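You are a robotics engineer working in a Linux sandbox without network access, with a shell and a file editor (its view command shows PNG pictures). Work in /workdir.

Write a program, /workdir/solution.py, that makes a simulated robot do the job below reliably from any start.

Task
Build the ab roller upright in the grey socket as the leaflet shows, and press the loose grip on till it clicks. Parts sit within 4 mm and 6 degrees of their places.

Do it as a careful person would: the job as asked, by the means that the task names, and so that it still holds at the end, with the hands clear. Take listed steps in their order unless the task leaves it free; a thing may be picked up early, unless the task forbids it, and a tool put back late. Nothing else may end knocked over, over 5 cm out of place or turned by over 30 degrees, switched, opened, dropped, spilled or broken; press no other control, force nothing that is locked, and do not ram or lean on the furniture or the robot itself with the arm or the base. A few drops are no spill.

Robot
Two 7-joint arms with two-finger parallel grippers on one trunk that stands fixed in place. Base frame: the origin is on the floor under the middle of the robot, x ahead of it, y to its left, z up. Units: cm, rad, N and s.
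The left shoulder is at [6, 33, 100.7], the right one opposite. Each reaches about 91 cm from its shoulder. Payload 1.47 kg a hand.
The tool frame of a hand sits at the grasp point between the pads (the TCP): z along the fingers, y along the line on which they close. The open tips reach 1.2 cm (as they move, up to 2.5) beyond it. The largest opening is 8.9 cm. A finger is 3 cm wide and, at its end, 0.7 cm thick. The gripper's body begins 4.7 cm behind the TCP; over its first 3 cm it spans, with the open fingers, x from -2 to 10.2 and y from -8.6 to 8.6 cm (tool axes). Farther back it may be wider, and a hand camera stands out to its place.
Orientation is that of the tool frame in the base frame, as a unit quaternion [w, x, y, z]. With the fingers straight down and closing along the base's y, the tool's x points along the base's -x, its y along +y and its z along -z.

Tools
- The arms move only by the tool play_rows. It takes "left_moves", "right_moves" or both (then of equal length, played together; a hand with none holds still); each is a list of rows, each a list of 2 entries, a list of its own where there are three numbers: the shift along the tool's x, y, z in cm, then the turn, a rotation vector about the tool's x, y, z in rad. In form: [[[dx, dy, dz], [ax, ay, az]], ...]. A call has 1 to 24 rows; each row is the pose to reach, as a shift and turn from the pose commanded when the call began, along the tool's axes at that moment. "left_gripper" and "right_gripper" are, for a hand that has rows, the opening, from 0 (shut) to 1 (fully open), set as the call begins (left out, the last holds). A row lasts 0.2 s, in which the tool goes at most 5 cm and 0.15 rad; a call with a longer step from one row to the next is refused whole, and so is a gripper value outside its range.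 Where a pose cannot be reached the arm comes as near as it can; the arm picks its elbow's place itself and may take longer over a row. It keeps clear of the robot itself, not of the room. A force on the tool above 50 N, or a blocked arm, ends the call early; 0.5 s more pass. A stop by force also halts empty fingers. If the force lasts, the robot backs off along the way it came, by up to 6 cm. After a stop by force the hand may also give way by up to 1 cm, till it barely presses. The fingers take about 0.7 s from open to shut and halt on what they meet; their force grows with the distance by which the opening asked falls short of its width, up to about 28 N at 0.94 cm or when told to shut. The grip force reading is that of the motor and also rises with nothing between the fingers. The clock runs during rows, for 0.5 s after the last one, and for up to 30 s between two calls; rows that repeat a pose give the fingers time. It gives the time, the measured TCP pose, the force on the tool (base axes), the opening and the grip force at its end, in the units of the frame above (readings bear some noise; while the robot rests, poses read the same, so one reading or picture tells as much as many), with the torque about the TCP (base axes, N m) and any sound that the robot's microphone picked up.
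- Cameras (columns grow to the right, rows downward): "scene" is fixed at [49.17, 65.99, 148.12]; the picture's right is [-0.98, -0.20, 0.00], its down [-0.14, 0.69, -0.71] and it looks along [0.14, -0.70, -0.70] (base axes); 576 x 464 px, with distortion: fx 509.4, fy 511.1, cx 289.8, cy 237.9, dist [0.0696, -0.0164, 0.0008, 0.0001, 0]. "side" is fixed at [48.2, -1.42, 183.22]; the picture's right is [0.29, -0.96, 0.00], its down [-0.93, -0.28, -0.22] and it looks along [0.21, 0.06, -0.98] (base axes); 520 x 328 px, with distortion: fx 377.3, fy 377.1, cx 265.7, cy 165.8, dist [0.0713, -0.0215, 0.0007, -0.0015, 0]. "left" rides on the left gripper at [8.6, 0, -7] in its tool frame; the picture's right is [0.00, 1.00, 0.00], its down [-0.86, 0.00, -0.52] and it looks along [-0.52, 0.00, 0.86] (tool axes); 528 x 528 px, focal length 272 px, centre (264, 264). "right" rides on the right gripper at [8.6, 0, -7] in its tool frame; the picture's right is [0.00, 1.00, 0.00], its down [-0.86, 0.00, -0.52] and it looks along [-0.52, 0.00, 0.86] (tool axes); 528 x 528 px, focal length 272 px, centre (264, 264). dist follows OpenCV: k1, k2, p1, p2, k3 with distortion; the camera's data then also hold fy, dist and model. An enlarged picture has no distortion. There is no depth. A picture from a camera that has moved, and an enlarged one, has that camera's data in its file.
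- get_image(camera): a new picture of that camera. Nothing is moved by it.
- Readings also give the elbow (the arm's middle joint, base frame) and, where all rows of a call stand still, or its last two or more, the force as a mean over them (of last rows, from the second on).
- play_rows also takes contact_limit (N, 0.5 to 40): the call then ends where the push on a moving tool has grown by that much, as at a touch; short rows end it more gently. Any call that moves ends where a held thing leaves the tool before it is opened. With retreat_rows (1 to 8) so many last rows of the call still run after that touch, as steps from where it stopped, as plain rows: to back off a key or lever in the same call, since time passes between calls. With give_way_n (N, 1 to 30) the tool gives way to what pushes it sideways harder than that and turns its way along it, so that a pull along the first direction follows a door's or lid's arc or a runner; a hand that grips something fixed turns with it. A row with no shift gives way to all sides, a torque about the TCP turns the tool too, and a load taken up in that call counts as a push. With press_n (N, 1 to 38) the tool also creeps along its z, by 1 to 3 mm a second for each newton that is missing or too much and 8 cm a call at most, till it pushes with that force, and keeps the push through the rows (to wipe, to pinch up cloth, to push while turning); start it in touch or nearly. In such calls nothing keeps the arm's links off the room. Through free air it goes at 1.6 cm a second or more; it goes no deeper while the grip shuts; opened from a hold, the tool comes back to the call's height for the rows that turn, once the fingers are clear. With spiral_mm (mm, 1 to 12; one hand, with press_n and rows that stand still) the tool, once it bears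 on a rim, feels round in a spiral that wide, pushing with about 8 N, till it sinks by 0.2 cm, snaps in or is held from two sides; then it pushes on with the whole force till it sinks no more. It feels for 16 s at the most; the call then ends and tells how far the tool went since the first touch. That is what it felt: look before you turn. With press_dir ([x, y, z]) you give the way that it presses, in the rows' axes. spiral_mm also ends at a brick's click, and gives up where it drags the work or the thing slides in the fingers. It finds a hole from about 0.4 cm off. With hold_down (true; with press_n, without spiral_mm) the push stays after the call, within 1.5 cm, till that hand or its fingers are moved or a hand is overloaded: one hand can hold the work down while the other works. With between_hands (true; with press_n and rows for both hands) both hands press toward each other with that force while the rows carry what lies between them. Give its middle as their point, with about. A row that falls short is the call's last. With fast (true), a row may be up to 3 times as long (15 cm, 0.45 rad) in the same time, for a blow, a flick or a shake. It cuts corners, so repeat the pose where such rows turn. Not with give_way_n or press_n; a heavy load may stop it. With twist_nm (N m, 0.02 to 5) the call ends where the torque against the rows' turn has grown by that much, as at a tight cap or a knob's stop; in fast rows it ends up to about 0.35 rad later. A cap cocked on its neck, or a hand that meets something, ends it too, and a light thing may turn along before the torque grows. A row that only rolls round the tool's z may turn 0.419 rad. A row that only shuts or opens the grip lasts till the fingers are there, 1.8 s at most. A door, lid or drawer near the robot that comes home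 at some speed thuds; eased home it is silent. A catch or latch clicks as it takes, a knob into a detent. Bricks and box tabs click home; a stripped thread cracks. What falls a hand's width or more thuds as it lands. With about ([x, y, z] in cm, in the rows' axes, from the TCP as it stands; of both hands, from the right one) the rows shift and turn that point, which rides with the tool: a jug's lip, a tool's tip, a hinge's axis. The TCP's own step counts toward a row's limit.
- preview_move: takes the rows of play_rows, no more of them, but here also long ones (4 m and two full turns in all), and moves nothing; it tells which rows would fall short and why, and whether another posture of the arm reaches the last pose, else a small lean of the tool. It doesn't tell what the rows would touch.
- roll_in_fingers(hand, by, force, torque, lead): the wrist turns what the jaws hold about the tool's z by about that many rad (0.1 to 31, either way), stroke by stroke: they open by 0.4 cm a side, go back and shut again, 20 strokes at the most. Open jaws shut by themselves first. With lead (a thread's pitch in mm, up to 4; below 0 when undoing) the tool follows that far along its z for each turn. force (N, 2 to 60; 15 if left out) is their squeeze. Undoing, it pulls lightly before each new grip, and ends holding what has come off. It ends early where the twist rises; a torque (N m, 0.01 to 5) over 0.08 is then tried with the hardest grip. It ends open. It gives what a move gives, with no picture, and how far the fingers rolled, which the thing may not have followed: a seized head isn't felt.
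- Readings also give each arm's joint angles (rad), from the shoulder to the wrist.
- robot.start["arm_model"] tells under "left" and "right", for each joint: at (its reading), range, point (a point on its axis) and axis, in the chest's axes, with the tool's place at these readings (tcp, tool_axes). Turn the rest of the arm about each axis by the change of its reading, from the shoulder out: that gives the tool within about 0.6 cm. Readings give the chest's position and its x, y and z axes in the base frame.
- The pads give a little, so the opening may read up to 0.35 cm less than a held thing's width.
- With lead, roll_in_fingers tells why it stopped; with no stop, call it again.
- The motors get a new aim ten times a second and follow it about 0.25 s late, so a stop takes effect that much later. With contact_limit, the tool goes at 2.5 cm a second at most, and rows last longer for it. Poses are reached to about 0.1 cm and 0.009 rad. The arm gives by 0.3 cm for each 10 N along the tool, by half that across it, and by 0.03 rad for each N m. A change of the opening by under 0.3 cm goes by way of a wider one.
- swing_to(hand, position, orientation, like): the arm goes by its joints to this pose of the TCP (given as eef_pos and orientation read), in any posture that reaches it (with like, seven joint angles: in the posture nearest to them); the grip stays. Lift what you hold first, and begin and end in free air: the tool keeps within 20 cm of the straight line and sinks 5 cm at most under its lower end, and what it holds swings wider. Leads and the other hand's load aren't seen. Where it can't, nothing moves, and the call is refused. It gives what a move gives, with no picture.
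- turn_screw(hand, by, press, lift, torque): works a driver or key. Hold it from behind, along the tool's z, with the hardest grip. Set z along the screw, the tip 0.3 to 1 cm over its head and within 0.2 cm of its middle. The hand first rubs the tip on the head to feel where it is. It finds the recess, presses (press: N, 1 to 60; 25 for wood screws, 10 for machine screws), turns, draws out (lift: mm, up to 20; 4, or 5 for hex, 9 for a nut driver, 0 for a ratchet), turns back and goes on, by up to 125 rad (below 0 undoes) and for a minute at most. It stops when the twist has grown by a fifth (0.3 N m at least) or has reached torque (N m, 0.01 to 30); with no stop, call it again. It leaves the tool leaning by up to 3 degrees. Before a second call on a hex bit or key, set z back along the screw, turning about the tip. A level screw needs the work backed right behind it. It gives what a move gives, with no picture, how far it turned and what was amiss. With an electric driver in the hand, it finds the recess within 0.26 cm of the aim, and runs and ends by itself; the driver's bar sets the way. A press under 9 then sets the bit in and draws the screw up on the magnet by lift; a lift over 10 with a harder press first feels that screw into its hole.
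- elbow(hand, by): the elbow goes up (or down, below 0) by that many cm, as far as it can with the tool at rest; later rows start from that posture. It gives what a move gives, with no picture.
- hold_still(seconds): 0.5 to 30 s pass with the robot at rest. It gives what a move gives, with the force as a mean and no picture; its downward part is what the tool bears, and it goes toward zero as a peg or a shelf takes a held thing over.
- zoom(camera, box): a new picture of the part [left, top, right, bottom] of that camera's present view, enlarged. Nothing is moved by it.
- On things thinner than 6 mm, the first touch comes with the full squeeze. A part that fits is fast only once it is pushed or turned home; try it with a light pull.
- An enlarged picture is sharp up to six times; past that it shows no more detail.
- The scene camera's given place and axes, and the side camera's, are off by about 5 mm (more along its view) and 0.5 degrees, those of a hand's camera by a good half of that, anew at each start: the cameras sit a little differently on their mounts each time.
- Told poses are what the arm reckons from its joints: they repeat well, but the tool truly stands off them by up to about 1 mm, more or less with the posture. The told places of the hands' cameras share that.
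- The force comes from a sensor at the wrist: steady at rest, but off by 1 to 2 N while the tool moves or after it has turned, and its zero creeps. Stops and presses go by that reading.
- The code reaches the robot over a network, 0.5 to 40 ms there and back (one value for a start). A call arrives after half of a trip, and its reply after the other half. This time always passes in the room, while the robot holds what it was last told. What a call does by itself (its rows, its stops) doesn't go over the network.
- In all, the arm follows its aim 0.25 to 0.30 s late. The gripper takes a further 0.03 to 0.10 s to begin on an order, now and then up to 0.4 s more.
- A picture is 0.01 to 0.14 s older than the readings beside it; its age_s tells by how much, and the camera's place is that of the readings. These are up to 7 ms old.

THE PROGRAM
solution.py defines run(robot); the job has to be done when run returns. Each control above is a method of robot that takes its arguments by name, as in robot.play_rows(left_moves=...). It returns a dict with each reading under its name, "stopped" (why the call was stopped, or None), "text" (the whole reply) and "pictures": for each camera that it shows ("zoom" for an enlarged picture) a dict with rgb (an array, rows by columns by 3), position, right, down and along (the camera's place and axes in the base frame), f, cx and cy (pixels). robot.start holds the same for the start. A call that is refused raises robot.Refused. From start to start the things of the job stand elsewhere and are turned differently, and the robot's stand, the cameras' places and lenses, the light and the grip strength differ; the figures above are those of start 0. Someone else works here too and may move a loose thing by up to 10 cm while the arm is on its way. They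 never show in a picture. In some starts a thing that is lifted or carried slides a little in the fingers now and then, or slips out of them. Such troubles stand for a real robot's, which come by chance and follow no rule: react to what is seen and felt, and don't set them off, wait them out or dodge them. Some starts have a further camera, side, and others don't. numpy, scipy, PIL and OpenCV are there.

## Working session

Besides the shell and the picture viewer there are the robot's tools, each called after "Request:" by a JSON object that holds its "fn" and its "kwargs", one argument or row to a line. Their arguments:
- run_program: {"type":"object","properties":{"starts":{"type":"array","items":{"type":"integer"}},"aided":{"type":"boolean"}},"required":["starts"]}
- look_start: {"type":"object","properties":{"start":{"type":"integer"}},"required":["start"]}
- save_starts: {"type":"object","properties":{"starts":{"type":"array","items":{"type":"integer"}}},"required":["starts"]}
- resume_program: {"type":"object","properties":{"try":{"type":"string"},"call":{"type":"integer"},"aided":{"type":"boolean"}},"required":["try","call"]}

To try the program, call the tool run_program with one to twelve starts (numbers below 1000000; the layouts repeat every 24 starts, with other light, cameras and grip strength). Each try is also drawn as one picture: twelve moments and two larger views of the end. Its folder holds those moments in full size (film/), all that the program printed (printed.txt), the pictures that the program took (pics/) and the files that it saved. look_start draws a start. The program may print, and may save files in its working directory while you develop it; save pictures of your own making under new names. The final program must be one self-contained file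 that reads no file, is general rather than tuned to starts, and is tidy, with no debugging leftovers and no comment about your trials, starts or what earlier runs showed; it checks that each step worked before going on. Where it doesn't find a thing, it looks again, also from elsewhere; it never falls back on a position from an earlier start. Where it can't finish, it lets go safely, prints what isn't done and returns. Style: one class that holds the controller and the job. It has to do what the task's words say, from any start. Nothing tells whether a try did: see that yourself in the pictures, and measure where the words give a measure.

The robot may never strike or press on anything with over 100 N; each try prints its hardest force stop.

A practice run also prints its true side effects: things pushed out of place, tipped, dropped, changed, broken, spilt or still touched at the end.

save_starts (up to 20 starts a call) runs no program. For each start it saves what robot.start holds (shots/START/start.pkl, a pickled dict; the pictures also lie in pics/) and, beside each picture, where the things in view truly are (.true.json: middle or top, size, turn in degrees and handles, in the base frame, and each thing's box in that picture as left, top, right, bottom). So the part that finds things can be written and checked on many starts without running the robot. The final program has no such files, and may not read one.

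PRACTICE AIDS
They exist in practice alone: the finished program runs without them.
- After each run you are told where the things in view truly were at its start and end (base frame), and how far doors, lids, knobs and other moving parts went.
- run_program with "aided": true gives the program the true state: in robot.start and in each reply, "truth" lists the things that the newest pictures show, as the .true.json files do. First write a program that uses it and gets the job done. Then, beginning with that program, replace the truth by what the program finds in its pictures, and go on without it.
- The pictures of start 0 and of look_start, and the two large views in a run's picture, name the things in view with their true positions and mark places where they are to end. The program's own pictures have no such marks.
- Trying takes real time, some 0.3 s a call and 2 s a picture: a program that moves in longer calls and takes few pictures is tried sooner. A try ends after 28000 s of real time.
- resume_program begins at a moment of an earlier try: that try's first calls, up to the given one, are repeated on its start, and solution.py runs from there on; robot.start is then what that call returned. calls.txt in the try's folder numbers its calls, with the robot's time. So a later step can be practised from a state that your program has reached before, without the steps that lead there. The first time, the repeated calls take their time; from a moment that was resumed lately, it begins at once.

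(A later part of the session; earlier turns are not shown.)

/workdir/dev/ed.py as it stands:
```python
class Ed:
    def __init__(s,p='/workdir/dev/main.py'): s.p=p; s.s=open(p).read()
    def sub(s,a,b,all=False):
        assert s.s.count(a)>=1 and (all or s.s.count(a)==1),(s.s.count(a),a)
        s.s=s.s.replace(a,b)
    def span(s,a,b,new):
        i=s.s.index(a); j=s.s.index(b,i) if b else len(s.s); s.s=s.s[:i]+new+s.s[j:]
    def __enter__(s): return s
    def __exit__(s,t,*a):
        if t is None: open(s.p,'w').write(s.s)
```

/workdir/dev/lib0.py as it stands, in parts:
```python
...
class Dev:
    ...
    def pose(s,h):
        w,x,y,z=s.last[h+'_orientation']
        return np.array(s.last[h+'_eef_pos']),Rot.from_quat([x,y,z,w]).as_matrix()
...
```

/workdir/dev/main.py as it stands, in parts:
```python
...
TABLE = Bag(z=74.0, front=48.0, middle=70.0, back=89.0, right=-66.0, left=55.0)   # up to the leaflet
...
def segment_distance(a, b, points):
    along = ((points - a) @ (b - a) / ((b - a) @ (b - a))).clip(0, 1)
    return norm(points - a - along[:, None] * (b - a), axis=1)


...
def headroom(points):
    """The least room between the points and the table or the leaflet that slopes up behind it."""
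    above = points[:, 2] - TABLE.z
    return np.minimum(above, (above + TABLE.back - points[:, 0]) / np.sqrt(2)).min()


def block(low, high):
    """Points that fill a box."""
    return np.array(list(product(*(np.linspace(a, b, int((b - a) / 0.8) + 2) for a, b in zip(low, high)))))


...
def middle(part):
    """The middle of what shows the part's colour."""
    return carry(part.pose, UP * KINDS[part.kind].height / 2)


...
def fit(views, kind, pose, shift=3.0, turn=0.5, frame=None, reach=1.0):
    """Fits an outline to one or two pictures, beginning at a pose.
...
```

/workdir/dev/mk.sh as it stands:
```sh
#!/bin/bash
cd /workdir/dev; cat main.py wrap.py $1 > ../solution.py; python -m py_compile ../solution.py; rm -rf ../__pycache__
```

View /tmp/m.png

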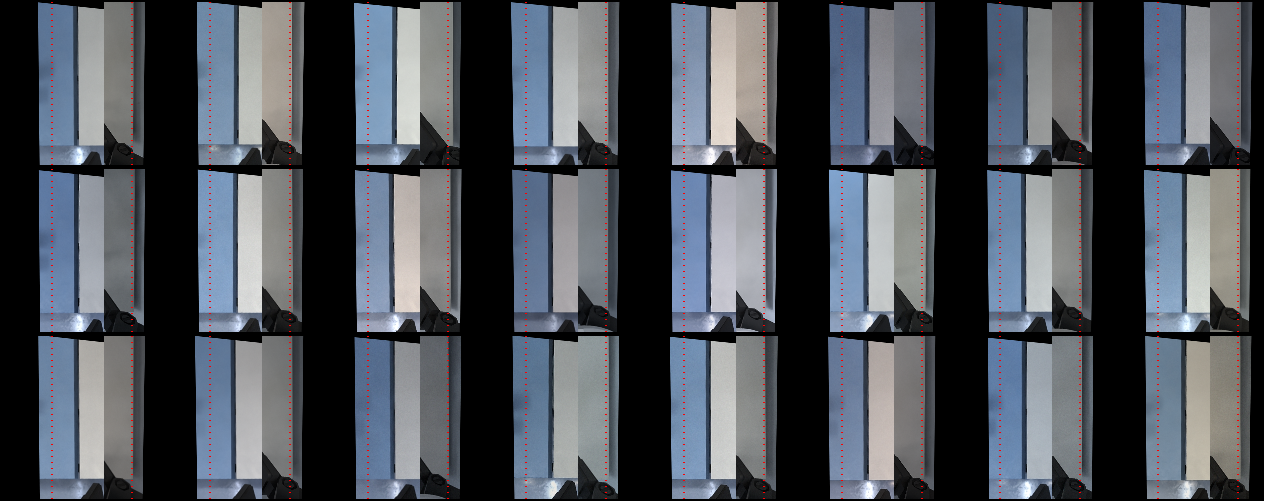

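```bash
cd /workdir; export PYTHONPATH=dev:$PYTHONPATH; cat > /tmp/e.py <<'E'
from ed import Ed
with Ed() as e:
    e.sub('''WIDEST = 8.9
''','''ELBOW_ROOM = 66.0      # to either side; beyond it are a wall and another table's things
WIDEST = 8.9
''')
    e.span('def headroom(points):','def block(','''def headroom(points):
    """The least room between the points and the table, the leaflet that slopes up behind it, or the sides."""
    above = points[:, 2] - TABLE.z
    return np.min([above, (above + TABLE.back - points[:, 0]) / np.sqrt(2), ELBOW_ROOM - np.abs(points[:, 1])])


''')
    e.sub('"""The room between the wrist and forearm and the points or the table."""','"""The room between the wrist and forearm and the points, the table or the sides."""')
    e.sub('''            room = min(room, np.r_[to_table, segment_distance(a, b, points)].min() - radius)''','''            to_side = ELBOW_ROOM - np.abs(line[:, 1])
            room = min(room, np.r_[to_table, to_side, segment_distance(a, b, points)].min() - radius)''')
    e.sub('''            part = fit([view], kind, expected.pose, (0.02, 0.02, 2), 0.02, reach=1.2)
            if part.support > 0.55 and part.pose[2, 3] > expected.pose[2, 3] - 1:
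''','''            part = fit([view], kind, expected.pose, (0.2, 0.2, 2), 0.02, reach=1.2)
            off = middle(part) - middle(expected)
            if part.support > 0.55 and off[2] > -1 and norm(off[:2]) < 0.8:
''')
E
python -B /tmp/e.py; cat dev/cover2.py; sed -n 1,200p dev/sim.py | head -70
```

```text
from sim import *
import time
kind=sys.argv[1]; n=int(sys.argv[2]); N=int(sys.argv[3]); rng=np.random.default_rng(int(sys.argv[4])); mode=sys.argv[5]
res={}
for i in range(N):
    b=builder(stack=n); tree=cKDTree(b.obstacles())
    while True:
        c=np.array([70,-24,0])+rng.normal(size=3)*(10,14,0); a=rng.uniform(-np.pi,np.pi)
        if mode=='lie': pose=lying_pose(c+75.8*UP,heading(a))
        elif mode=='edge': a=wrap(a,np.pi)+np.pi; pose=lying_pose(c+75.9*UP+4.75*heading(a),heading(a))
        else: pose=make_pose(c+74*UP,rotation(UP*a))
        p=Bag(kind=kind,pose=pose,support=1,floor=74)
        if mode=='head': p.pose=flipped(p)
        s=surface(p); loc=carry(inv(b.fixtures['socket'].pose),c)
        if tree.query(s)[0].min()>.4 and s[:,0].max()<93 and c[0]>49 and c[1]>-64 and (np.abs(loc[:2])>(7,6)).any(): break
    t=time.time(); r=''; b.worst=0
    try:
        for k in range(3):
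            b.stage='plan'; plan=pick(b,p); h=plan.hand
            if plan.seat is None:
                r+='makeshift '; b.stage='put'; place=b.free_spot(); b.put_down(place); p=Bag(kind=kind,pose=place,support=1,floor=74)
                if kind=='grip' and slant(place)>.7: p.pose=lying_pose(middle(p)-.2*UP,place[:3,2])
                b.stage='home'; b.go_home(h); continue
            b.stage='raise'; b.raise_by_socket(); b.stage='cross'; b.travel(h,b.over_seat(b.entry(h)+3.5)); r+='ok'; break
    except RuntimeError as e: r+='FAIL '+b.stage
    res[r]=res.get(r,0)+1; w=np.zeros(7)+b.worst
    if 'FAIL' in r or w[2]>1 or time.time()-t>20: print(c[:2].round(1),int(np.degrees(a)),r,w[2::2],round(time.time()-t,1),flush=True)
print(kind,mode,res)
"""kinematic stand-in for the robot: exercises planning only"""
from off import *
class Kin(RollerBuilder):
    log=False
    def put(s,h,pose,j):
        s.readings[h+'_eef_pos']=pose[:3,3]; s.readings[h+'_orientation']=np.roll(Rotation.from_matrix(pose[:3,:3]).as_quat(),1); s.readings[h+'_joint angles']=j
        s.worst=np.maximum(getattr(s,'worst',0),np.abs(j))
        if s.log: print(h[0],pose[:3,3],j)
    def swing(s,h,pose,j): s.put(h,pose,j)
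    def move(s,h,*poses,**k):
        j=s.joints(h)
        for p in between([s.tool(h),*poses],3):
            n=inverse(s.arms[h],p,j)
            if n is None: return 'short'
            j=n
        s.put(h,p,j)
    def set_fingers(s,h,o): s.readings[h+'_grip_width']=o
def builder(run='020_start50',n=320,shot=50,stack=5):
    m=pickle.load(open(f'/workdir/runs/{run}/meta.pkl','rb'))[n]
    b=Kin(Bag(start=pickle.load(open(f'/workdir/shots/{shot}/start.pkl','rb')),Refused=KeyError))
    b.stack=m['stack'][:stack]; b.fixtures=m['fixtures']; b.sockets=m['sockets']
    for h in SIDE: b.swing_home(h)
    return b
def pick(b,p):
    b.loose=[p]; plan=b.plan_grasp(p,False); h=plan.hand; pose=plan.stance@plan.grasp
    b.stage='approach'; b.travel(h,shifted(pose,5*plan.out),plan.opening)
    b.set_fingers(h,KINDS[p.kind].width)
    b.held=Bag(kind=p.kind,hand=h,pose=inv(plan.grasp),seat=plan.seat,origin=plan.stance); b.loose=[]
    return plan
```

```bash
cd /workdir; export PYTHONPATH=dev:$PYTHONPATH OMP_NUM_THREADS=1; (timeout 550 python -B dev/cover2.py grip 5 70 3 lie > /tmp/c1.txt 2>&1 &) ; timeout 270 python -B dev/cover2.py ring 4 60 4 flat; timeout 140 python -B dev/cover2.py wheel 3 50 5 flat;  timeout 100 python -B dev/cover2.py grip 5 40 5 flat; sleep 20; cat /tmp/c1.txt
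```

```text
[ 87.7 -14.9] -29 FAIL raise [0.99 1.71 2.15] 7.1
ring flat {'ok': 59, 'FAIL raise': 1}
wheel flat {'ok': 50}
[ 78.7 -17.5] -101 ok [0.2  1.68 2.22] 28.1
grip flat {'ok': 40}
[ 75.8 -15.8] 22 FAIL plan [0. 0. 0.] 6.2
[ 86.8 -13.5] -103 FAIL plan [0. 0. 0.] 12.0
[ 86.3 -20.2] -39 FAIL plan [0. 0. 0.] 17.4
[ 87.4 -21.1] 71 FAIL plan [0. 0. 0.] 14.9
```

```bash
cd /workdir; pkill -f cover2; dev/mk.sh; cp dev/main.py dev/main_v6.py
```

```text
(no output)
```

Request:
{"fn": "run_program", "kwargs": {
  "starts": [1203,1200,300,301,302,303,304,305],
  "aided": true
}}

```text
start 1203: the program ran to its end; ended at 451 s after 333 calls; force stops 0; side effects: none; picture: runs/037_start1203/film.png
truly, at the start (base frame, cm): roller axle middle [56.2, 15.1, 77.5], turned 6.0 degrees; spacer ring middle [53.8, -22.3, 74.5], turned -73.0 degrees; roller wheel middle [73.1, 20.7, 75.5], turned -127.0 degrees; roller wheel middle [73.7, -26.6, 75.5], turned -25.0 degrees; spacer ring middle [54.2, -30.0, 74.5], turned -34.0 degrees; roller grip middle [54.7, -42.6, 79.2], turned -63.0 degrees; axle rest middle [56.0, 17.1, 75.7], turned -84.0 degrees
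truly, at the end (base frame, cm): roller axle middle [71.0, -6.0, 88.5], turned -27.0 degrees; spacer ring middle [71.0, -5.9, 86.5], turned -63.0 degrees; roller wheel middle [71.1, -5.9, 91.5], turned -89.0 degrees; roller wheel middle [71.1, -6.0, 88.5], turned -17.0 degrees; spacer ring middle [71.0, -5.9, 93.5], turned -16.0 degrees; roller grip middle [71.0, -6.0, 99.3], turned -29.0 degrees; axle rest middle [56.0, 17.1, 75.7], turned -84.0 degrees
                                                                                                                                                                                                                                                                                                                                                                                                                                                                                                                                                                                                                                                                                                                                                                                                                                                                                                                                                                                                                                                                                                                                                                                                                                                                                                                                                                                                                                                                                                                                                                                                                                                                                                                                                                                                                                                                                                                                                                                                                  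                                                                                                                                                                                                                                                                                                                                                                                                                                                                                                                                                                              end

start 1200: the program ran to its end; ended at 449 s after 317 calls; force stops 0; side effects: none; picture: runs/037_start1200/film.png
truly, at the start (base frame, cm): roller axle middle [55.4, 19.6, 77.5], turned 2.0 degrees; spacer ring middle [56.7, -18.0, 74.5], turned -51.0 degrees; roller wheel middle [73.7, 14.3, 75.5], turned -157.0 degrees; roller wheel middle [75.7, -24.6, 75.5], turned -41.0 degrees; spacer ring middle [54.3, -25.4, 74.5], turned -73.0 degrees; roller grip middle [54.2, -41.6, 79.2], turned -93.0 degrees; axle rest middle [55.4, 21.6, 75.7], turned -88.0 degrees
truly, at the end (base frame, cm): roller axle middle [71.0, -6.0, 88.5], turned -27.0 degrees; spacer ring middle [71.1, -6.0, 86.5], turned -46.0 degrees; roller wheel middle [71.0, -6.0, 88.5], turned -163.0 degrees; roller wheel middle [71.0, -6.0, 91.5], turned -18.0 degrees; spacer ring middle [71.0, -6.0, 93.5], turned -59.0 degrees; roller grip middle [71.0, -6.0, 99.3], turned -61.0 degrees; axle rest middle [55.3, 21.7, 75.7], turned -88.0 degrees
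                                                                                                                                                                                                                                                                                                                                                                                                                                                                                                                                                                                                                                                                                                                                                                                                                                                                                                                                                                                                                                                                                                                                                                                                                                                                                                                                                                                                                                                                                                                                                                                                                                                                                                                                                                                                                                                                                                                                                                                                                                                                                                                                                                                                                                                                                                                                                                                                                                                                                                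                                                                                                end

start 300: the program ran to its end; ended at 435 s after 297 calls; force stops 0; side effects: none; picture: runs/037_start300/film.png
truly, at the start (base frame, cm): roller axle middle [57.5, 10.3, 77.5], turned -2.0 degrees; spacer ring middle [54.5, -18.7, 74.5], turned -90.0 degrees; roller wheel middle [74.4, 22.7, 75.5], turned -147.0 degrees; roller wheel middle [78.1, -31.1, 75.5], turned -30.0 degrees; spacer ring middle [58.5, -32.2, 74.5], turned -21.0 degrees; roller grip middle [58.3, -44.5, 79.2], turned -79.0 degrees; axle rest middle [57.6, 12.3, 75.7], turned -92.0 degrees
truly, at the end (base frame, cm): roller axle middle [71.0, -6.0, 88.5], turned -28.0 degrees; spacer ring middle [71.0, -6.0, 86.5], turned -82.0 degrees; roller wheel middle [71.1, -6.0, 91.5], turned -163.0 degrees; roller wheel middle [71.0, -6.0, 88.5], turned -17.0 degrees; spacer ring middle [71.0, -6.0, 93.5], turned 1.0 degrees; roller grip middle [71.0, -6.0, 99.3], turned -46.0 degrees; axle rest middle [57.6, 12.3, 75.7], turned -92.0 degrees
                                                                                                                                                                                                                                                                                                                                                                                                                                                                                                                                                                                                                                                                                                                                                                                                                                                                                                                                                                                                                                                                                                                                                                                                                                                                            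                                                                                                                                                                                                                                                                                                                                                                                                                                                                                                                                                                                                                                                                                                                                                                                                                                                                                                                                                                                                                                                                                                                                                                                                                                                                                                                    end

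start 301: the program ran to its end; ended at 422 s after 302 calls; force stops 0; side effects: none; picture: runs/037_start301/film.png
truly, at the start (base frame, cm): roller axle middle [57.0, 9.7, 77.5], turned -14.0 degrees; spacer ring middle [53.2, -20.4, 74.5], turned -69.0 degrees; roller wheel middle [76.2, 22.8, 75.5], turned -165.0 degrees; roller wheel middle [75.6, -24.2, 75.5], turned -47.0 degrees; spacer ring middle [58.5, -32.8, 74.5], turned -39.0 degrees; roller grip middle [70.4, -46.1, 79.2], turned -87.0 degrees; axle rest middle [57.6, 11.7, 75.7], turned -104.0 degrees
truly, at the end (base frame, cm): roller axle middle [71.0, -6.0, 88.5], turned -26.0 degrees; spacer ring middle [71.0, -6.0, 86.5], turned -61.0 degrees; roller wheel middle [71.0, -6.0, 91.5], turned -162.0 degrees; roller wheel middle [71.0, -6.0, 88.5], turned -19.0 degrees; spacer ring middle [71.0, -6.0, 93.5], turned -18.0 degrees; roller grip middle [71.0, -6.0, 99.3], turned -54.0 degrees; axle rest middle [57.5, 11.7, 75.7], turned -104.0 degrees
                                                                                                                                                                                                                                                                                                                                                                                                                                                                                                                                                                                                                                                                                                                                                                                                                                                                                                                                                                                                                                                                                                                                                                                                                                                                                                                                                                             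                                                                                                                                                                                                                                                                                                                                                                                                                                                                                                                                                                                                                                                                                                                                                                                                                                                                                                                                                                                                                                                                                                                                                                                                                   end

start 302: the program ran to its end; ended at 530 s after 394 calls; force stops 0; side effects: none; picture: runs/037_start302/film.png
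truly, at the start (base frame, cm): roller axle middle [57.1, 12.3, 77.5], turned -14.0 degrees; spacer ring middle [57.2, -10.6, 74.5], turned -32.0 degrees; roller wheel middle [74.9, 23.0, 75.5], turned -176.0 degrees; roller wheel middle [73.3, -25.4, 75.5], turned -60.0 degrees; spacer ring middle [57.1, -21.1, 74.5], turned -73.0 degrees; roller grip middle [67.8, -46.5, 79.2], turned -98.0 degrees; axle rest middle [57.6, 14.3, 75.7], turned -104.0 degrees
truly, at the end (base frame, cm): roller axle middle [71.0, -6.0, 88.5], turned -24.0 degrees; spacer ring middle [71.0, -6.0, 86.5], turned -42.0 degrees; roller wheel middle [71.0, -5.9, 91.5], turned -161.0 degrees; roller wheel middle [71.0, -6.0, 88.5], turned -19.0 degrees; spacer ring middle [71.0, -5.9, 93.5], turned -63.0 degrees; roller grip middle [71.0, -6.0, 99.3], turned -168.0 degrees; axle rest middle [57.7, 14.3, 75.7], turned -104.0 degrees
                                                                                                                                                                                                                                                                                                                                                                                                                                                                                                                                                                                                                                                                                                                                                                                                                                                                                                                                                                                                                                                                                                                                                                                                                                                                                                                                                                                                                                                                                                                         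                                                                                                                                                                                                                                                                                                                                                                                                                                                                                                                                                                                                                                                                                                                                                                                                                                                                                                                                                                                                                                                                       end

start 303: the program ran to its end; ended at 423 s after 301 calls; force stops 0; side effects: none; picture: runs/037_start303/film.png
truly, at the start (base frame, cm): roller axle middle [54.9, 19.4, 77.5], turned -1.0 degrees; spacer ring middle [53.2, -22.1, 74.5], turned -48.0 degrees; roller wheel middle [73.5, 13.3, 75.5], turned -173.0 degrees; roller wheel middle [74.2, -24.0, 75.5], turned -45.0 degrees; spacer ring middle [53.3, -31.5, 74.5], turned -38.0 degrees; roller grip middle [68.2, -40.7, 79.2], turned -55.0 degrees; axle rest middle [55.0, 21.4, 75.7], turned -91.0 degrees
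truly, at the end (base frame, cm): roller axle middle [71.0, -5.9, 88.5], turned -27.0 degrees; spacer ring middle [71.0, -5.9, 86.5], turned -37.0 degrees; roller wheel middle [71.0, -6.0, 91.5], turned -161.0 degrees; roller wheel middle [71.0, -5.9, 88.5], turned -17.0 degrees; spacer ring middle [71.0, -6.0, 93.5], turned -16.0 degrees; roller grip middle [71.0, -5.9, 99.3], turned -25.0 degrees; axle rest middle [55.0, 21.4, 75.7], turned -91.0 degrees
                                                                                                                                                                                                                                                                                                                                                                                                                                                                                                                                                                                                                                                                                                                                                                                                                                                                                                                                                                                                                                                                                                                                                                                                                                                                                                                                                                                                                                                                                                                                                                                                                                                                                                                                                                                                                                                                                                                                                                                                                 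                                                                                                                                                                                                                                                                                                                                                                                                                                                                                                                                                                               end

start 304: the program ran to its end; ended at 441 s after 317 calls; force stops 0; side effects: none; picture: runs/037_start304/film.png
truly, at the start (base frame, cm): roller axle middle [55.4, 14.9, 77.5], turned 5.0 degrees; spacer ring middle [55.1, -14.5, 74.5], turned -24.0 degrees; roller wheel middle [72.0, 15.2, 75.5], turned -169.0 degrees; roller wheel middle [77.5, -25.1, 75.5], turned -19.0 degrees; spacer ring middle [61.7, -19.6, 74.5], turned -5.0 degrees; roller grip middle [55.7, -39.2, 79.2], turned -101.0 degrees; axle rest middle [55.3, 17.0, 75.7], turned -85.0 degrees
truly, at the end (base frame, cm): roller axle middle [71.0, -6.0, 88.5], turned -27.0 degrees; spacer ring middle [71.1, -6.0, 86.5], turned -46.0 degrees; roller wheel middle [71.1, -6.0, 91.5], turned -162.0 degrees; roller wheel middle [71.1, -6.0, 88.5], turned -18.0 degrees; spacer ring middle [71.1, -6.0, 93.5], turned 5.0 degrees; roller grip middle [71.0, -6.0, 99.3], turned -71.0 degrees; axle rest middle [55.3, 17.0, 75.7], turned -85.0 degrees
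                                                                                                                                                                                                                                                                                                                                                                                                                                                                                                                                                                                                                                                                                                                                                                                                                                                                                                                                                                                                                                                                                                                                                                                                                                                                                                                                                                                                                                                                                                                                                                                                                                                                                                                                                                                                                                                                                                                                                                                                                                                                                                                                                                                                                                                                                                                                                                                                                                                                                                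                                                                                                end

start 305: the program ran to its end; ended at 430 s after 301 calls; force stops 0; side effects: none; picture: runs/037_start305/film.png
truly, at the start (base frame, cm): roller axle middle [57.3, 17.9, 77.5], turned 5.0 degrees; spacer ring middle [55.9, -23.1, 74.5], turned -34.0 degrees; roller wheel middle [73.2, 22.6, 75.5], turned -159.0 degrees; roller wheel middle [76.4, -30.0, 75.5], turned -29.0 degrees; spacer ring middle [53.0, -32.3, 74.5], turned -45.0 degrees; roller grip middle [60.4, -38.3, 79.2], turned -120.0 degrees; axle rest middle [57.2, 19.9, 75.7], turned -85.0 degrees
truly, at the end (base frame, cm): roller axle middle [71.0, -6.0, 88.5], turned -26.0 degrees; spacer ring middle [71.1, -6.0, 86.5], turned -24.0 degrees; roller wheel middle [71.0, -6.0, 91.5], turned -162.0 degrees; roller wheel middle [71.1, -6.0, 88.5], turned -18.0 degrees; spacer ring middle [71.1, -6.0, 93.5], turned -23.0 degrees; roller grip middle [71.0, -6.0, 99.3], turned -91.0 degrees; axle rest middle [57.1, 19.9, 75.7], turned -85.0 degrees
                                                                                                                                                                                                                                                                                                                                                                                                                                                                                                                                                                                                                                                                                                                                                                                                                                                                                                                                                                                                                                                                                                                                                                                                                                                                          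                                                                                                                                                                                                                                                                                                                                                                                                                                                                                                                                                                                                                                                                                                                                                                                                                                                                                                                                                                                                                                                                                                                                                                                                                                                                                                                      end
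```

```bash
cd /workdir; python dev/sum.py 037 | grep -v 'max|j3' | cut -c1-420; grep -l 'leant on' runs/*/printed.txt; cp dev/main.py solution.py; df -h /workdir | tail -1
```

```text
037_start300 | Done
037_start301 | Done
037_start302 | T:ring is no longer where it was. | #134 ring SLIP at [61.11, -12.39, 81.61] | #316 grip SLIP at [68.21, -23.45, 86.16] | Done
037_start303 | #76 axle thread STOP in row 11 (left) | Done
037_start304 | T:ring is no longer where it was. | Done
037_start305 | Done
037_start1200 | T:wheel is no longer where it was. | Done
037_start1203 | #76 axle thread STOP in row 11 (left) | T:wheel is no longer where it was. | Done
runs/020_start52/printed.txt
runs/036_start1203/printed.txt
/dev/vda        252G  6.6G   75G   9% /
```

Request:
{"fn": "run_program", "kwargs": {
  "starts": [1212,1213,1214,1215,1216,1217,1218,1219,1220,1221,1222,1223]
}}

```text
start 1212: the program ran to its end; ended at 435 s after 317 calls; force stops 0; side effects: none; picture: runs/038_start1212/film.png
truly, at the start (base frame, cm): roller axle middle [57.5, 10.3, 77.5], turned -2.0 degrees; spacer ring middle [54.5, -18.7, 74.5], turned -90.0 degrees; roller wheel middle [74.4, 22.7, 75.5], turned -147.0 degrees; roller wheel middle [78.1, -31.1, 75.5], turned -30.0 degrees; spacer ring middle [58.5, -32.2, 74.5], turned -21.0 degrees; roller grip middle [58.3, -44.5, 79.2], turned -79.0 degrees; axle rest middle [57.6, 12.3, 75.7], turned -92.0 degrees
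truly, at the end (base frame, cm): roller axle middle [71.0, -6.0, 88.5], turned -26.0 degrees; spacer ring middle [71.1, -6.0, 86.5], turned -83.0 degrees; roller wheel middle [71.1, -6.0, 91.5], turned -162.0 degrees; roller wheel middle [71.0, -6.0, 88.5], turned -17.0 degrees; spacer ring middle [71.0, -6.0, 93.5], turned 1.0 degrees; roller grip middle [71.0, -6.0, 99.3], turned -44.0 degrees; axle rest middle [57.5, 12.4, 75.7], turned -92.0 degrees
Trouble: the wheel is no longer where it was.
Done: the roller stands in its socket, and the grip has clicked.

start 1213: the program ran to its end; ended at 438 s after 302 calls; force stops 0; side effects: none; picture: runs/038_start1213/film.png
truly, at the start (base frame, cm): roller axle middle [57.0, 9.7, 77.5], turned -14.0 degrees; spacer ring middle [53.2, -20.4, 74.5], turned -69.0 degrees; roller wheel middle [76.2, 22.8, 75.5], turned -165.0 degrees; roller wheel middle [75.6, -24.2, 75.5], turned -47.0 degrees; spacer ring middle [58.5, -32.8, 74.5], turned -39.0 degrees; roller grip middle [70.4, -46.1, 79.2], turned -87.0 degrees; axle rest middle [57.6, 11.7, 75.7], turned -104.0 degrees
truly, at the end (base frame, cm): roller axle middle [71.0, -6.0, 88.5], turned -27.0 degrees; spacer ring middle [71.0, -6.0, 86.5], turned -61.0 degrees; roller wheel middle [71.0, -6.1, 91.5], turned -161.0 degrees; roller wheel middle [71.0, -6.0, 88.5], turned -18.0 degrees; spacer ring middle [70.9, -6.0, 93.5], turned -18.0 degrees; roller grip middle [71.0, -6.0, 99.3], turned -53.0 degrees; axle rest middle [57.5, 11.7, 75.7], turned -104.0 degrees
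Done: the roller stands in its socket, and the grip has clicked.

start 1214: the program ran to its end; ended at 417 s after 309 calls; force stops 0; side effects: none; picture: runs/038_start1214/film.png
truly, at the start (base frame, cm): roller axle middle [57.1, 12.3, 77.5], turned -14.0 degrees; spacer ring middle [57.2, -10.6, 74.5], turned -32.0 degrees; roller wheel middle [74.9, 23.0, 75.5], turned -176.0 degrees; roller wheel middle [73.3, -25.4, 75.5], turned -60.0 degrees; spacer ring middle [57.1, -21.1, 74.5], turned -73.0 degrees; roller grip middle [67.8, -46.5, 79.2], turned -98.0 degrees; axle rest middle [57.6, 14.3, 75.7], turned -104.0 degrees
truly, at the end (base frame, cm): roller axle middle [71.0, -6.0, 88.5], turned -27.0 degrees; spacer ring middle [71.0, -6.0, 86.5], turned -27.0 degrees; roller wheel middle [71.0, -6.0, 91.5], turned -161.0 degrees; roller wheel middle [71.0, -6.0, 88.5], turned -19.0 degrees; spacer ring middle [71.0, -6.0, 93.5], turned -62.0 degrees; roller grip middle [71.0, -6.0, 99.3], turned -62.0 degrees; axle rest middle [57.7, 14.3, 75.7], turned -104.0 degrees
Done: the roller stands in its socket, and the grip has clicked.

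start 1215: the program ran to its end; ended at 419 s after 298 calls; force stops 0; side effects: none; picture: runs/038_start1215/film.png
truly, at the start (base frame, cm): roller axle middle [54.9, 19.4, 77.5], turned -1.0 degrees; spacer ring middle [53.2, -22.1, 74.5], turned -48.0 degrees; roller wheel middle [73.5, 13.3, 75.5], turned -173.0 degrees; roller wheel middle [74.2, -24.0, 75.5], turned -45.0 degrees; spacer ring middle [53.3, -31.5, 74.5], turned -38.0 degrees; roller grip middle [68.2, -40.7, 79.2], turned -55.0 degrees; axle rest middle [55.0, 21.4, 75.7], turned -91.0 degrees
truly, at the end (base frame, cm): roller axle middle [71.0, -6.0, 88.5], turned -22.0 degrees; spacer ring middle [71.0, -6.0, 86.5], turned -37.0 degrees; roller wheel middle [71.1, -6.0, 91.5], turned -161.0 degrees; roller wheel middle [71.0, -6.0, 88.5], turned -19.0 degrees; spacer ring middle [71.0, -6.0, 93.5], turned -17.0 degrees; roller grip middle [71.0, -6.0, 99.3], turned -23.0 degrees; axle rest middle [54.9, 21.4, 75.7], turned -91.0 degrees
Done: the roller stands in its socket, and the grip has clicked.

start 1216: the program ran to its end; ended at 436 s after 299 calls; force stops 0; side effects: none; picture: runs/038_start1216/film.png
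truly, at the start (base frame, cm): roller axle middle [55.4, 14.9, 77.5], turned 5.0 degrees; spacer ring middle [55.1, -14.5, 74.5], turned -24.0 degrees; roller wheel middle [72.0, 15.2, 75.5], turned -169.0 degrees; roller wheel middle [77.5, -25.1, 75.5], turned -19.0 degrees; spacer ring middle [61.7, -19.6, 74.5], turned -5.0 degrees; roller grip middle [55.7, -39.2, 79.2], turned -101.0 degrees; axle rest middle [55.3, 17.0, 75.7], turned -85.0 degrees
truly, at the end (base frame, cm): roller axle middle [71.0, -6.0, 88.5], turned -26.0 degrees; spacer ring middle [71.0, -6.0, 93.5], turned -23.0 degrees; roller wheel middle [71.0, -6.0, 91.5], turned -161.0 degrees; roller wheel middle [71.0, -6.0, 88.5], turned -17.0 degrees; spacer ring middle [71.0, -6.0, 86.5], turned 3.0 degrees; roller grip middle [71.0, -6.0, 99.3], turned -70.0 degrees; axle rest middle [55.3, 17.0, 75.7], turned -85.0 degrees
Done: the roller stands in its socket, and the grip has clicked.

start 1217: the program ran to its end; ended at 470 s after 335 calls; force stops 0; side effects: none; picture: runs/038_start1217/film.png
truly, at the start (base frame, cm): roller axle middle [57.3, 17.9, 77.5], turned 5.0 degrees; spacer ring middle [55.9, -23.1, 74.5], turned -34.0 degrees; roller wheel middle [73.2, 22.6, 75.5], turned -159.0 degrees; roller wheel middle [76.4, -30.0, 75.5], turned -29.0 degrees; spacer ring middle [53.0, -32.3, 74.5], turned -45.0 degrees; roller grip middle [60.4, -38.3, 79.2], turned -120.0 degrees; axle rest middle [57.2, 19.9, 75.7], turned -85.0 degrees
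truly, at the end (base frame, cm): roller axle middle [71.0, -6.0, 88.5], turned -22.0 degrees; spacer ring middle [71.1, -6.0, 86.5], turned -23.0 degrees; roller wheel middle [71.0, -6.0, 91.5], turned -161.0 degrees; roller wheel middle [71.1, -6.0, 88.5], turned -17.0 degrees; spacer ring middle [71.1, -6.0, 93.5], turned -24.0 degrees; roller grip middle [71.0, -6.0, 99.3], turned 121.0 degrees; axle rest middle [57.1, 20.0, 75.7], turned -85.0 degrees
Trouble: the grip is not in the fingers.
Done: the roller stands in its socket, and the grip has clicked.

start 1218: the program ran to its end; ended at 442 s after 328 calls; force stops 0; side effects: none; picture: runs/038_start1218/film.png
truly, at the start (base frame, cm): roller axle middle [56.4, 22.3, 77.5], turned -9.0 degrees; spacer ring middle [53.5, -22.0, 74.5], turned -52.0 degrees; roller wheel middle [76.7, 25.6, 75.5], turned -163.0 degrees; roller wheel middle [73.7, -27.1, 75.5], turned -22.0 degrees; spacer ring middle [56.2, -29.8, 74.5], turned -40.0 degrees; roller grip middle [69.2, -44.7, 79.2], turned -116.0 degrees; axle rest middle [56.8, 24.3, 75.7], turned -99.0 degrees
truly, at the end (base frame, cm): roller axle middle [71.0, -6.0, 88.5], turned -27.0 degrees; spacer ring middle [71.0, -6.0, 86.5], turned -42.0 degrees; roller wheel middle [71.0, -6.0, 91.5], turned -161.0 degrees; roller wheel middle [71.0, -6.0, 88.5], turned -18.0 degrees; spacer ring middle [71.0, -6.0, 93.5], turned -45.0 degrees; roller grip middle [71.0, -6.0, 99.3], turned -82.0 degrees; axle rest middle [56.7, 24.3, 75.7], turned -99.0 degrees
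Trouble: the ring is no longer where it was.
Done: the roller stands in its socket, and the grip has clicked.

start 1219: the program ran to its end; ended at 420 s after 301 calls; force stops 0; side effects: none; picture: runs/038_start1219/film.png
truly, at the start (base frame, cm): roller axle middle [55.5, 22.7, 77.5], turned -3.0 degrees; spacer ring middle [59.3, -20.3, 74.5], turned -25.0 degrees; roller wheel middle [71.2, 16.1, 75.5], turned -171.0 degrees; roller wheel middle [76.0, -22.0, 75.5], turned -29.0 degrees; spacer ring middle [59.7, -28.4, 74.5], turned -67.0 degrees; roller grip middle [57.9, -38.8, 79.2], turned -55.0 degrees
truly, at the end (base frame, cm): roller axle middle [71.0, -5.9, 88.5], turned -21.0 degrees; spacer ring middle [71.1, -6.0, 86.5], turned -19.0 degrees; roller wheel middle [71.0, -6.0, 91.5], turned -163.0 degrees; roller wheel middle [71.0, -6.0, 88.5], turned -18.0 degrees; spacer ring middle [71.0, -6.0, 93.5], turned -48.0 degrees; roller grip middle [71.0, -5.9, 99.3], turned -27.0 degrees; axle rest middle [55.7, 24.8, 75.7], turned -93.0 degrees
Done: the roller stands in its socket, and the grip has clicked.

start 1220: the program ran to its end; ended at 421 s after 298 calls; force stops 0; side effects: none; picture: runs/038_start1220/film.png
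truly, at the start (base frame, cm): roller axle middle [55.7, 16.4, 77.5], turned 13.0 degrees; spacer ring middle [52.9, -9.8, 74.5], turned -65.0 degrees; roller wheel middle [73.5, 10.1, 75.5], turned -174.0 degrees; roller wheel middle [71.7, -23.4, 75.5], turned -12.0 degrees; spacer ring middle [54.2, -25.5, 74.5], turned -59.0 degrees; roller grip middle [74.3, -40.4, 79.2], turned -85.0 degrees; axle rest middle [55.3, 18.4, 75.7], turned -77.0 degrees
truly, at the end (base frame, cm): roller axle middle [71.0, -6.0, 88.5], turned -26.0 degrees; spacer ring middle [71.0, -6.0, 86.5], turned -72.0 degrees; roller wheel middle [71.0, -6.0, 88.5], turned -162.0 degrees; roller wheel middle [71.0, -6.0, 91.5], turned 53.0 degrees; spacer ring middle [71.0, -6.0, 93.5], turned -48.0 degrees; roller grip middle [71.0, -6.0, 99.3], turned -57.0 degrees; axle rest middle [55.3, 18.4, 75.7], turned -76.0 degrees
Done: the roller stands in its socket, and the grip has clicked.

start 1221: the program ran to its end; ended at 419 s after 298 calls; force stops 0; side effects: none; picture: runs/038_start1221/film.png
truly, at the start (base frame, cm): roller axle middle [55.2, 12.8, 77.5], turned 9.0 degrees; spacer ring middle [59.6, -18.3, 74.5], turned -46.0 degrees; roller wheel middle [75.5, 24.1, 75.5], turned -119.0 degrees; roller wheel middle [75.7, -23.3, 75.5], turned -27.0 degrees; spacer ring middle [60.0, -28.9, 74.5], turned -7.0 degrees; roller grip middle [58.2, -42.1, 79.2], turned -117.0 degrees; axle rest middle [54.9, 14.8, 75.7], turned -81.0 degrees
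truly, at the end (base frame, cm): roller axle middle [71.0, -6.0, 88.5], turned -28.0 degrees; spacer ring middle [71.0, -6.0, 86.5], turned -39.0 degrees; roller wheel middle [71.0, -6.1, 91.5], turned -163.0 degrees; roller wheel middle [71.0, -6.0, 88.5], turned -19.0 degrees; spacer ring middle [71.0, -6.0, 93.5], turned 11.0 degrees; roller grip middle [71.0, -6.0, 99.3], turned -85.0 degrees; axle rest middle [54.9, 14.8, 75.7], turned -81.0 degrees
Done: the roller stands in its socket, and the grip has clicked.

start 1222: the program ran to its end; ended at 432 s after 304 calls; force stops 0; side effects: none; picture: runs/038_start1222/film.png
truly, at the start (base frame, cm): roller axle middle [53.1, 13.7, 77.5], turned 2.0 degrees; spacer ring middle [52.6, -13.5, 74.5], turned -52.0 degrees; roller wheel middle [69.8, 11.4, 75.5], turned 178.0 degrees; roller wheel middle [74.1, -21.9, 75.5], turned -50.0 degrees; spacer ring middle [55.8, -21.3, 74.5], turned -25.0 degrees; roller grip middle [70.0, -38.1, 79.2], turned -109.0 degrees; axle rest middle [53.0, 15.7, 75.7], turned -88.0 degrees
truly, at the end (base frame, cm): roller axle middle [71.0, -6.0, 88.5], turned -29.0 degrees; spacer ring middle [71.0, -6.0, 86.5], turned -53.0 degrees; roller wheel middle [71.0, -6.0, 91.5], turned -162.0 degrees; roller wheel middle [71.0, -6.0, 88.5], turned -17.0 degrees; spacer ring middle [71.0, -6.0, 93.5], turned -15.0 degrees; roller grip middle [71.0, -6.0, 99.3], turned -83.0 degrees; axle rest middle [53.0, 15.7, 75.7], turned -87.0 degrees
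Done: the roller stands in its socket, and the grip has clicked.

start 1223: the program ran to its end; ended at 440 s after 305 calls; force stops 0; side effects: none; picture: runs/038_start1223/film.png
truly, at the start (base frame, cm): roller axle middle [59.1, 13.5, 77.5], turned 9.0 degrees; spacer ring middle [57.0, -19.7, 74.5], turned -30.0 degrees; roller wheel middle [76.9, 25.4, 75.5], turned -143.0 degrees; roller wheel middle [77.9, -31.9, 75.5], turned -66.0 degrees; spacer ring middle [61.9, -29.7, 74.5], turned -43.0 degrees; roller grip middle [54.5, -37.5, 79.2], turned -93.0 degrees; axle rest middle [58.8, 15.6, 75.7], turned -81.0 degrees
truly, at the end (base frame, cm): roller axle middle [71.1, -6.0, 88.5], turned -26.0 degrees; spacer ring middle [71.0, -6.0, 86.5], turned -22.0 degrees; roller wheel middle [71.1, -6.0, 91.5], turned -162.0 degrees; roller wheel middle [71.0, -6.0, 88.5], turned -18.0 degrees; spacer ring middle [71.0, -6.0, 93.5], turned 0.0 degrees; roller grip middle [71.1, -6.0, 99.3], turned -66.0 degrees; axle rest middle [58.8, 15.6, 75.7], turned -81.0 degrees
Done: the roller stands in its socket, and the grip has clicked.
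```

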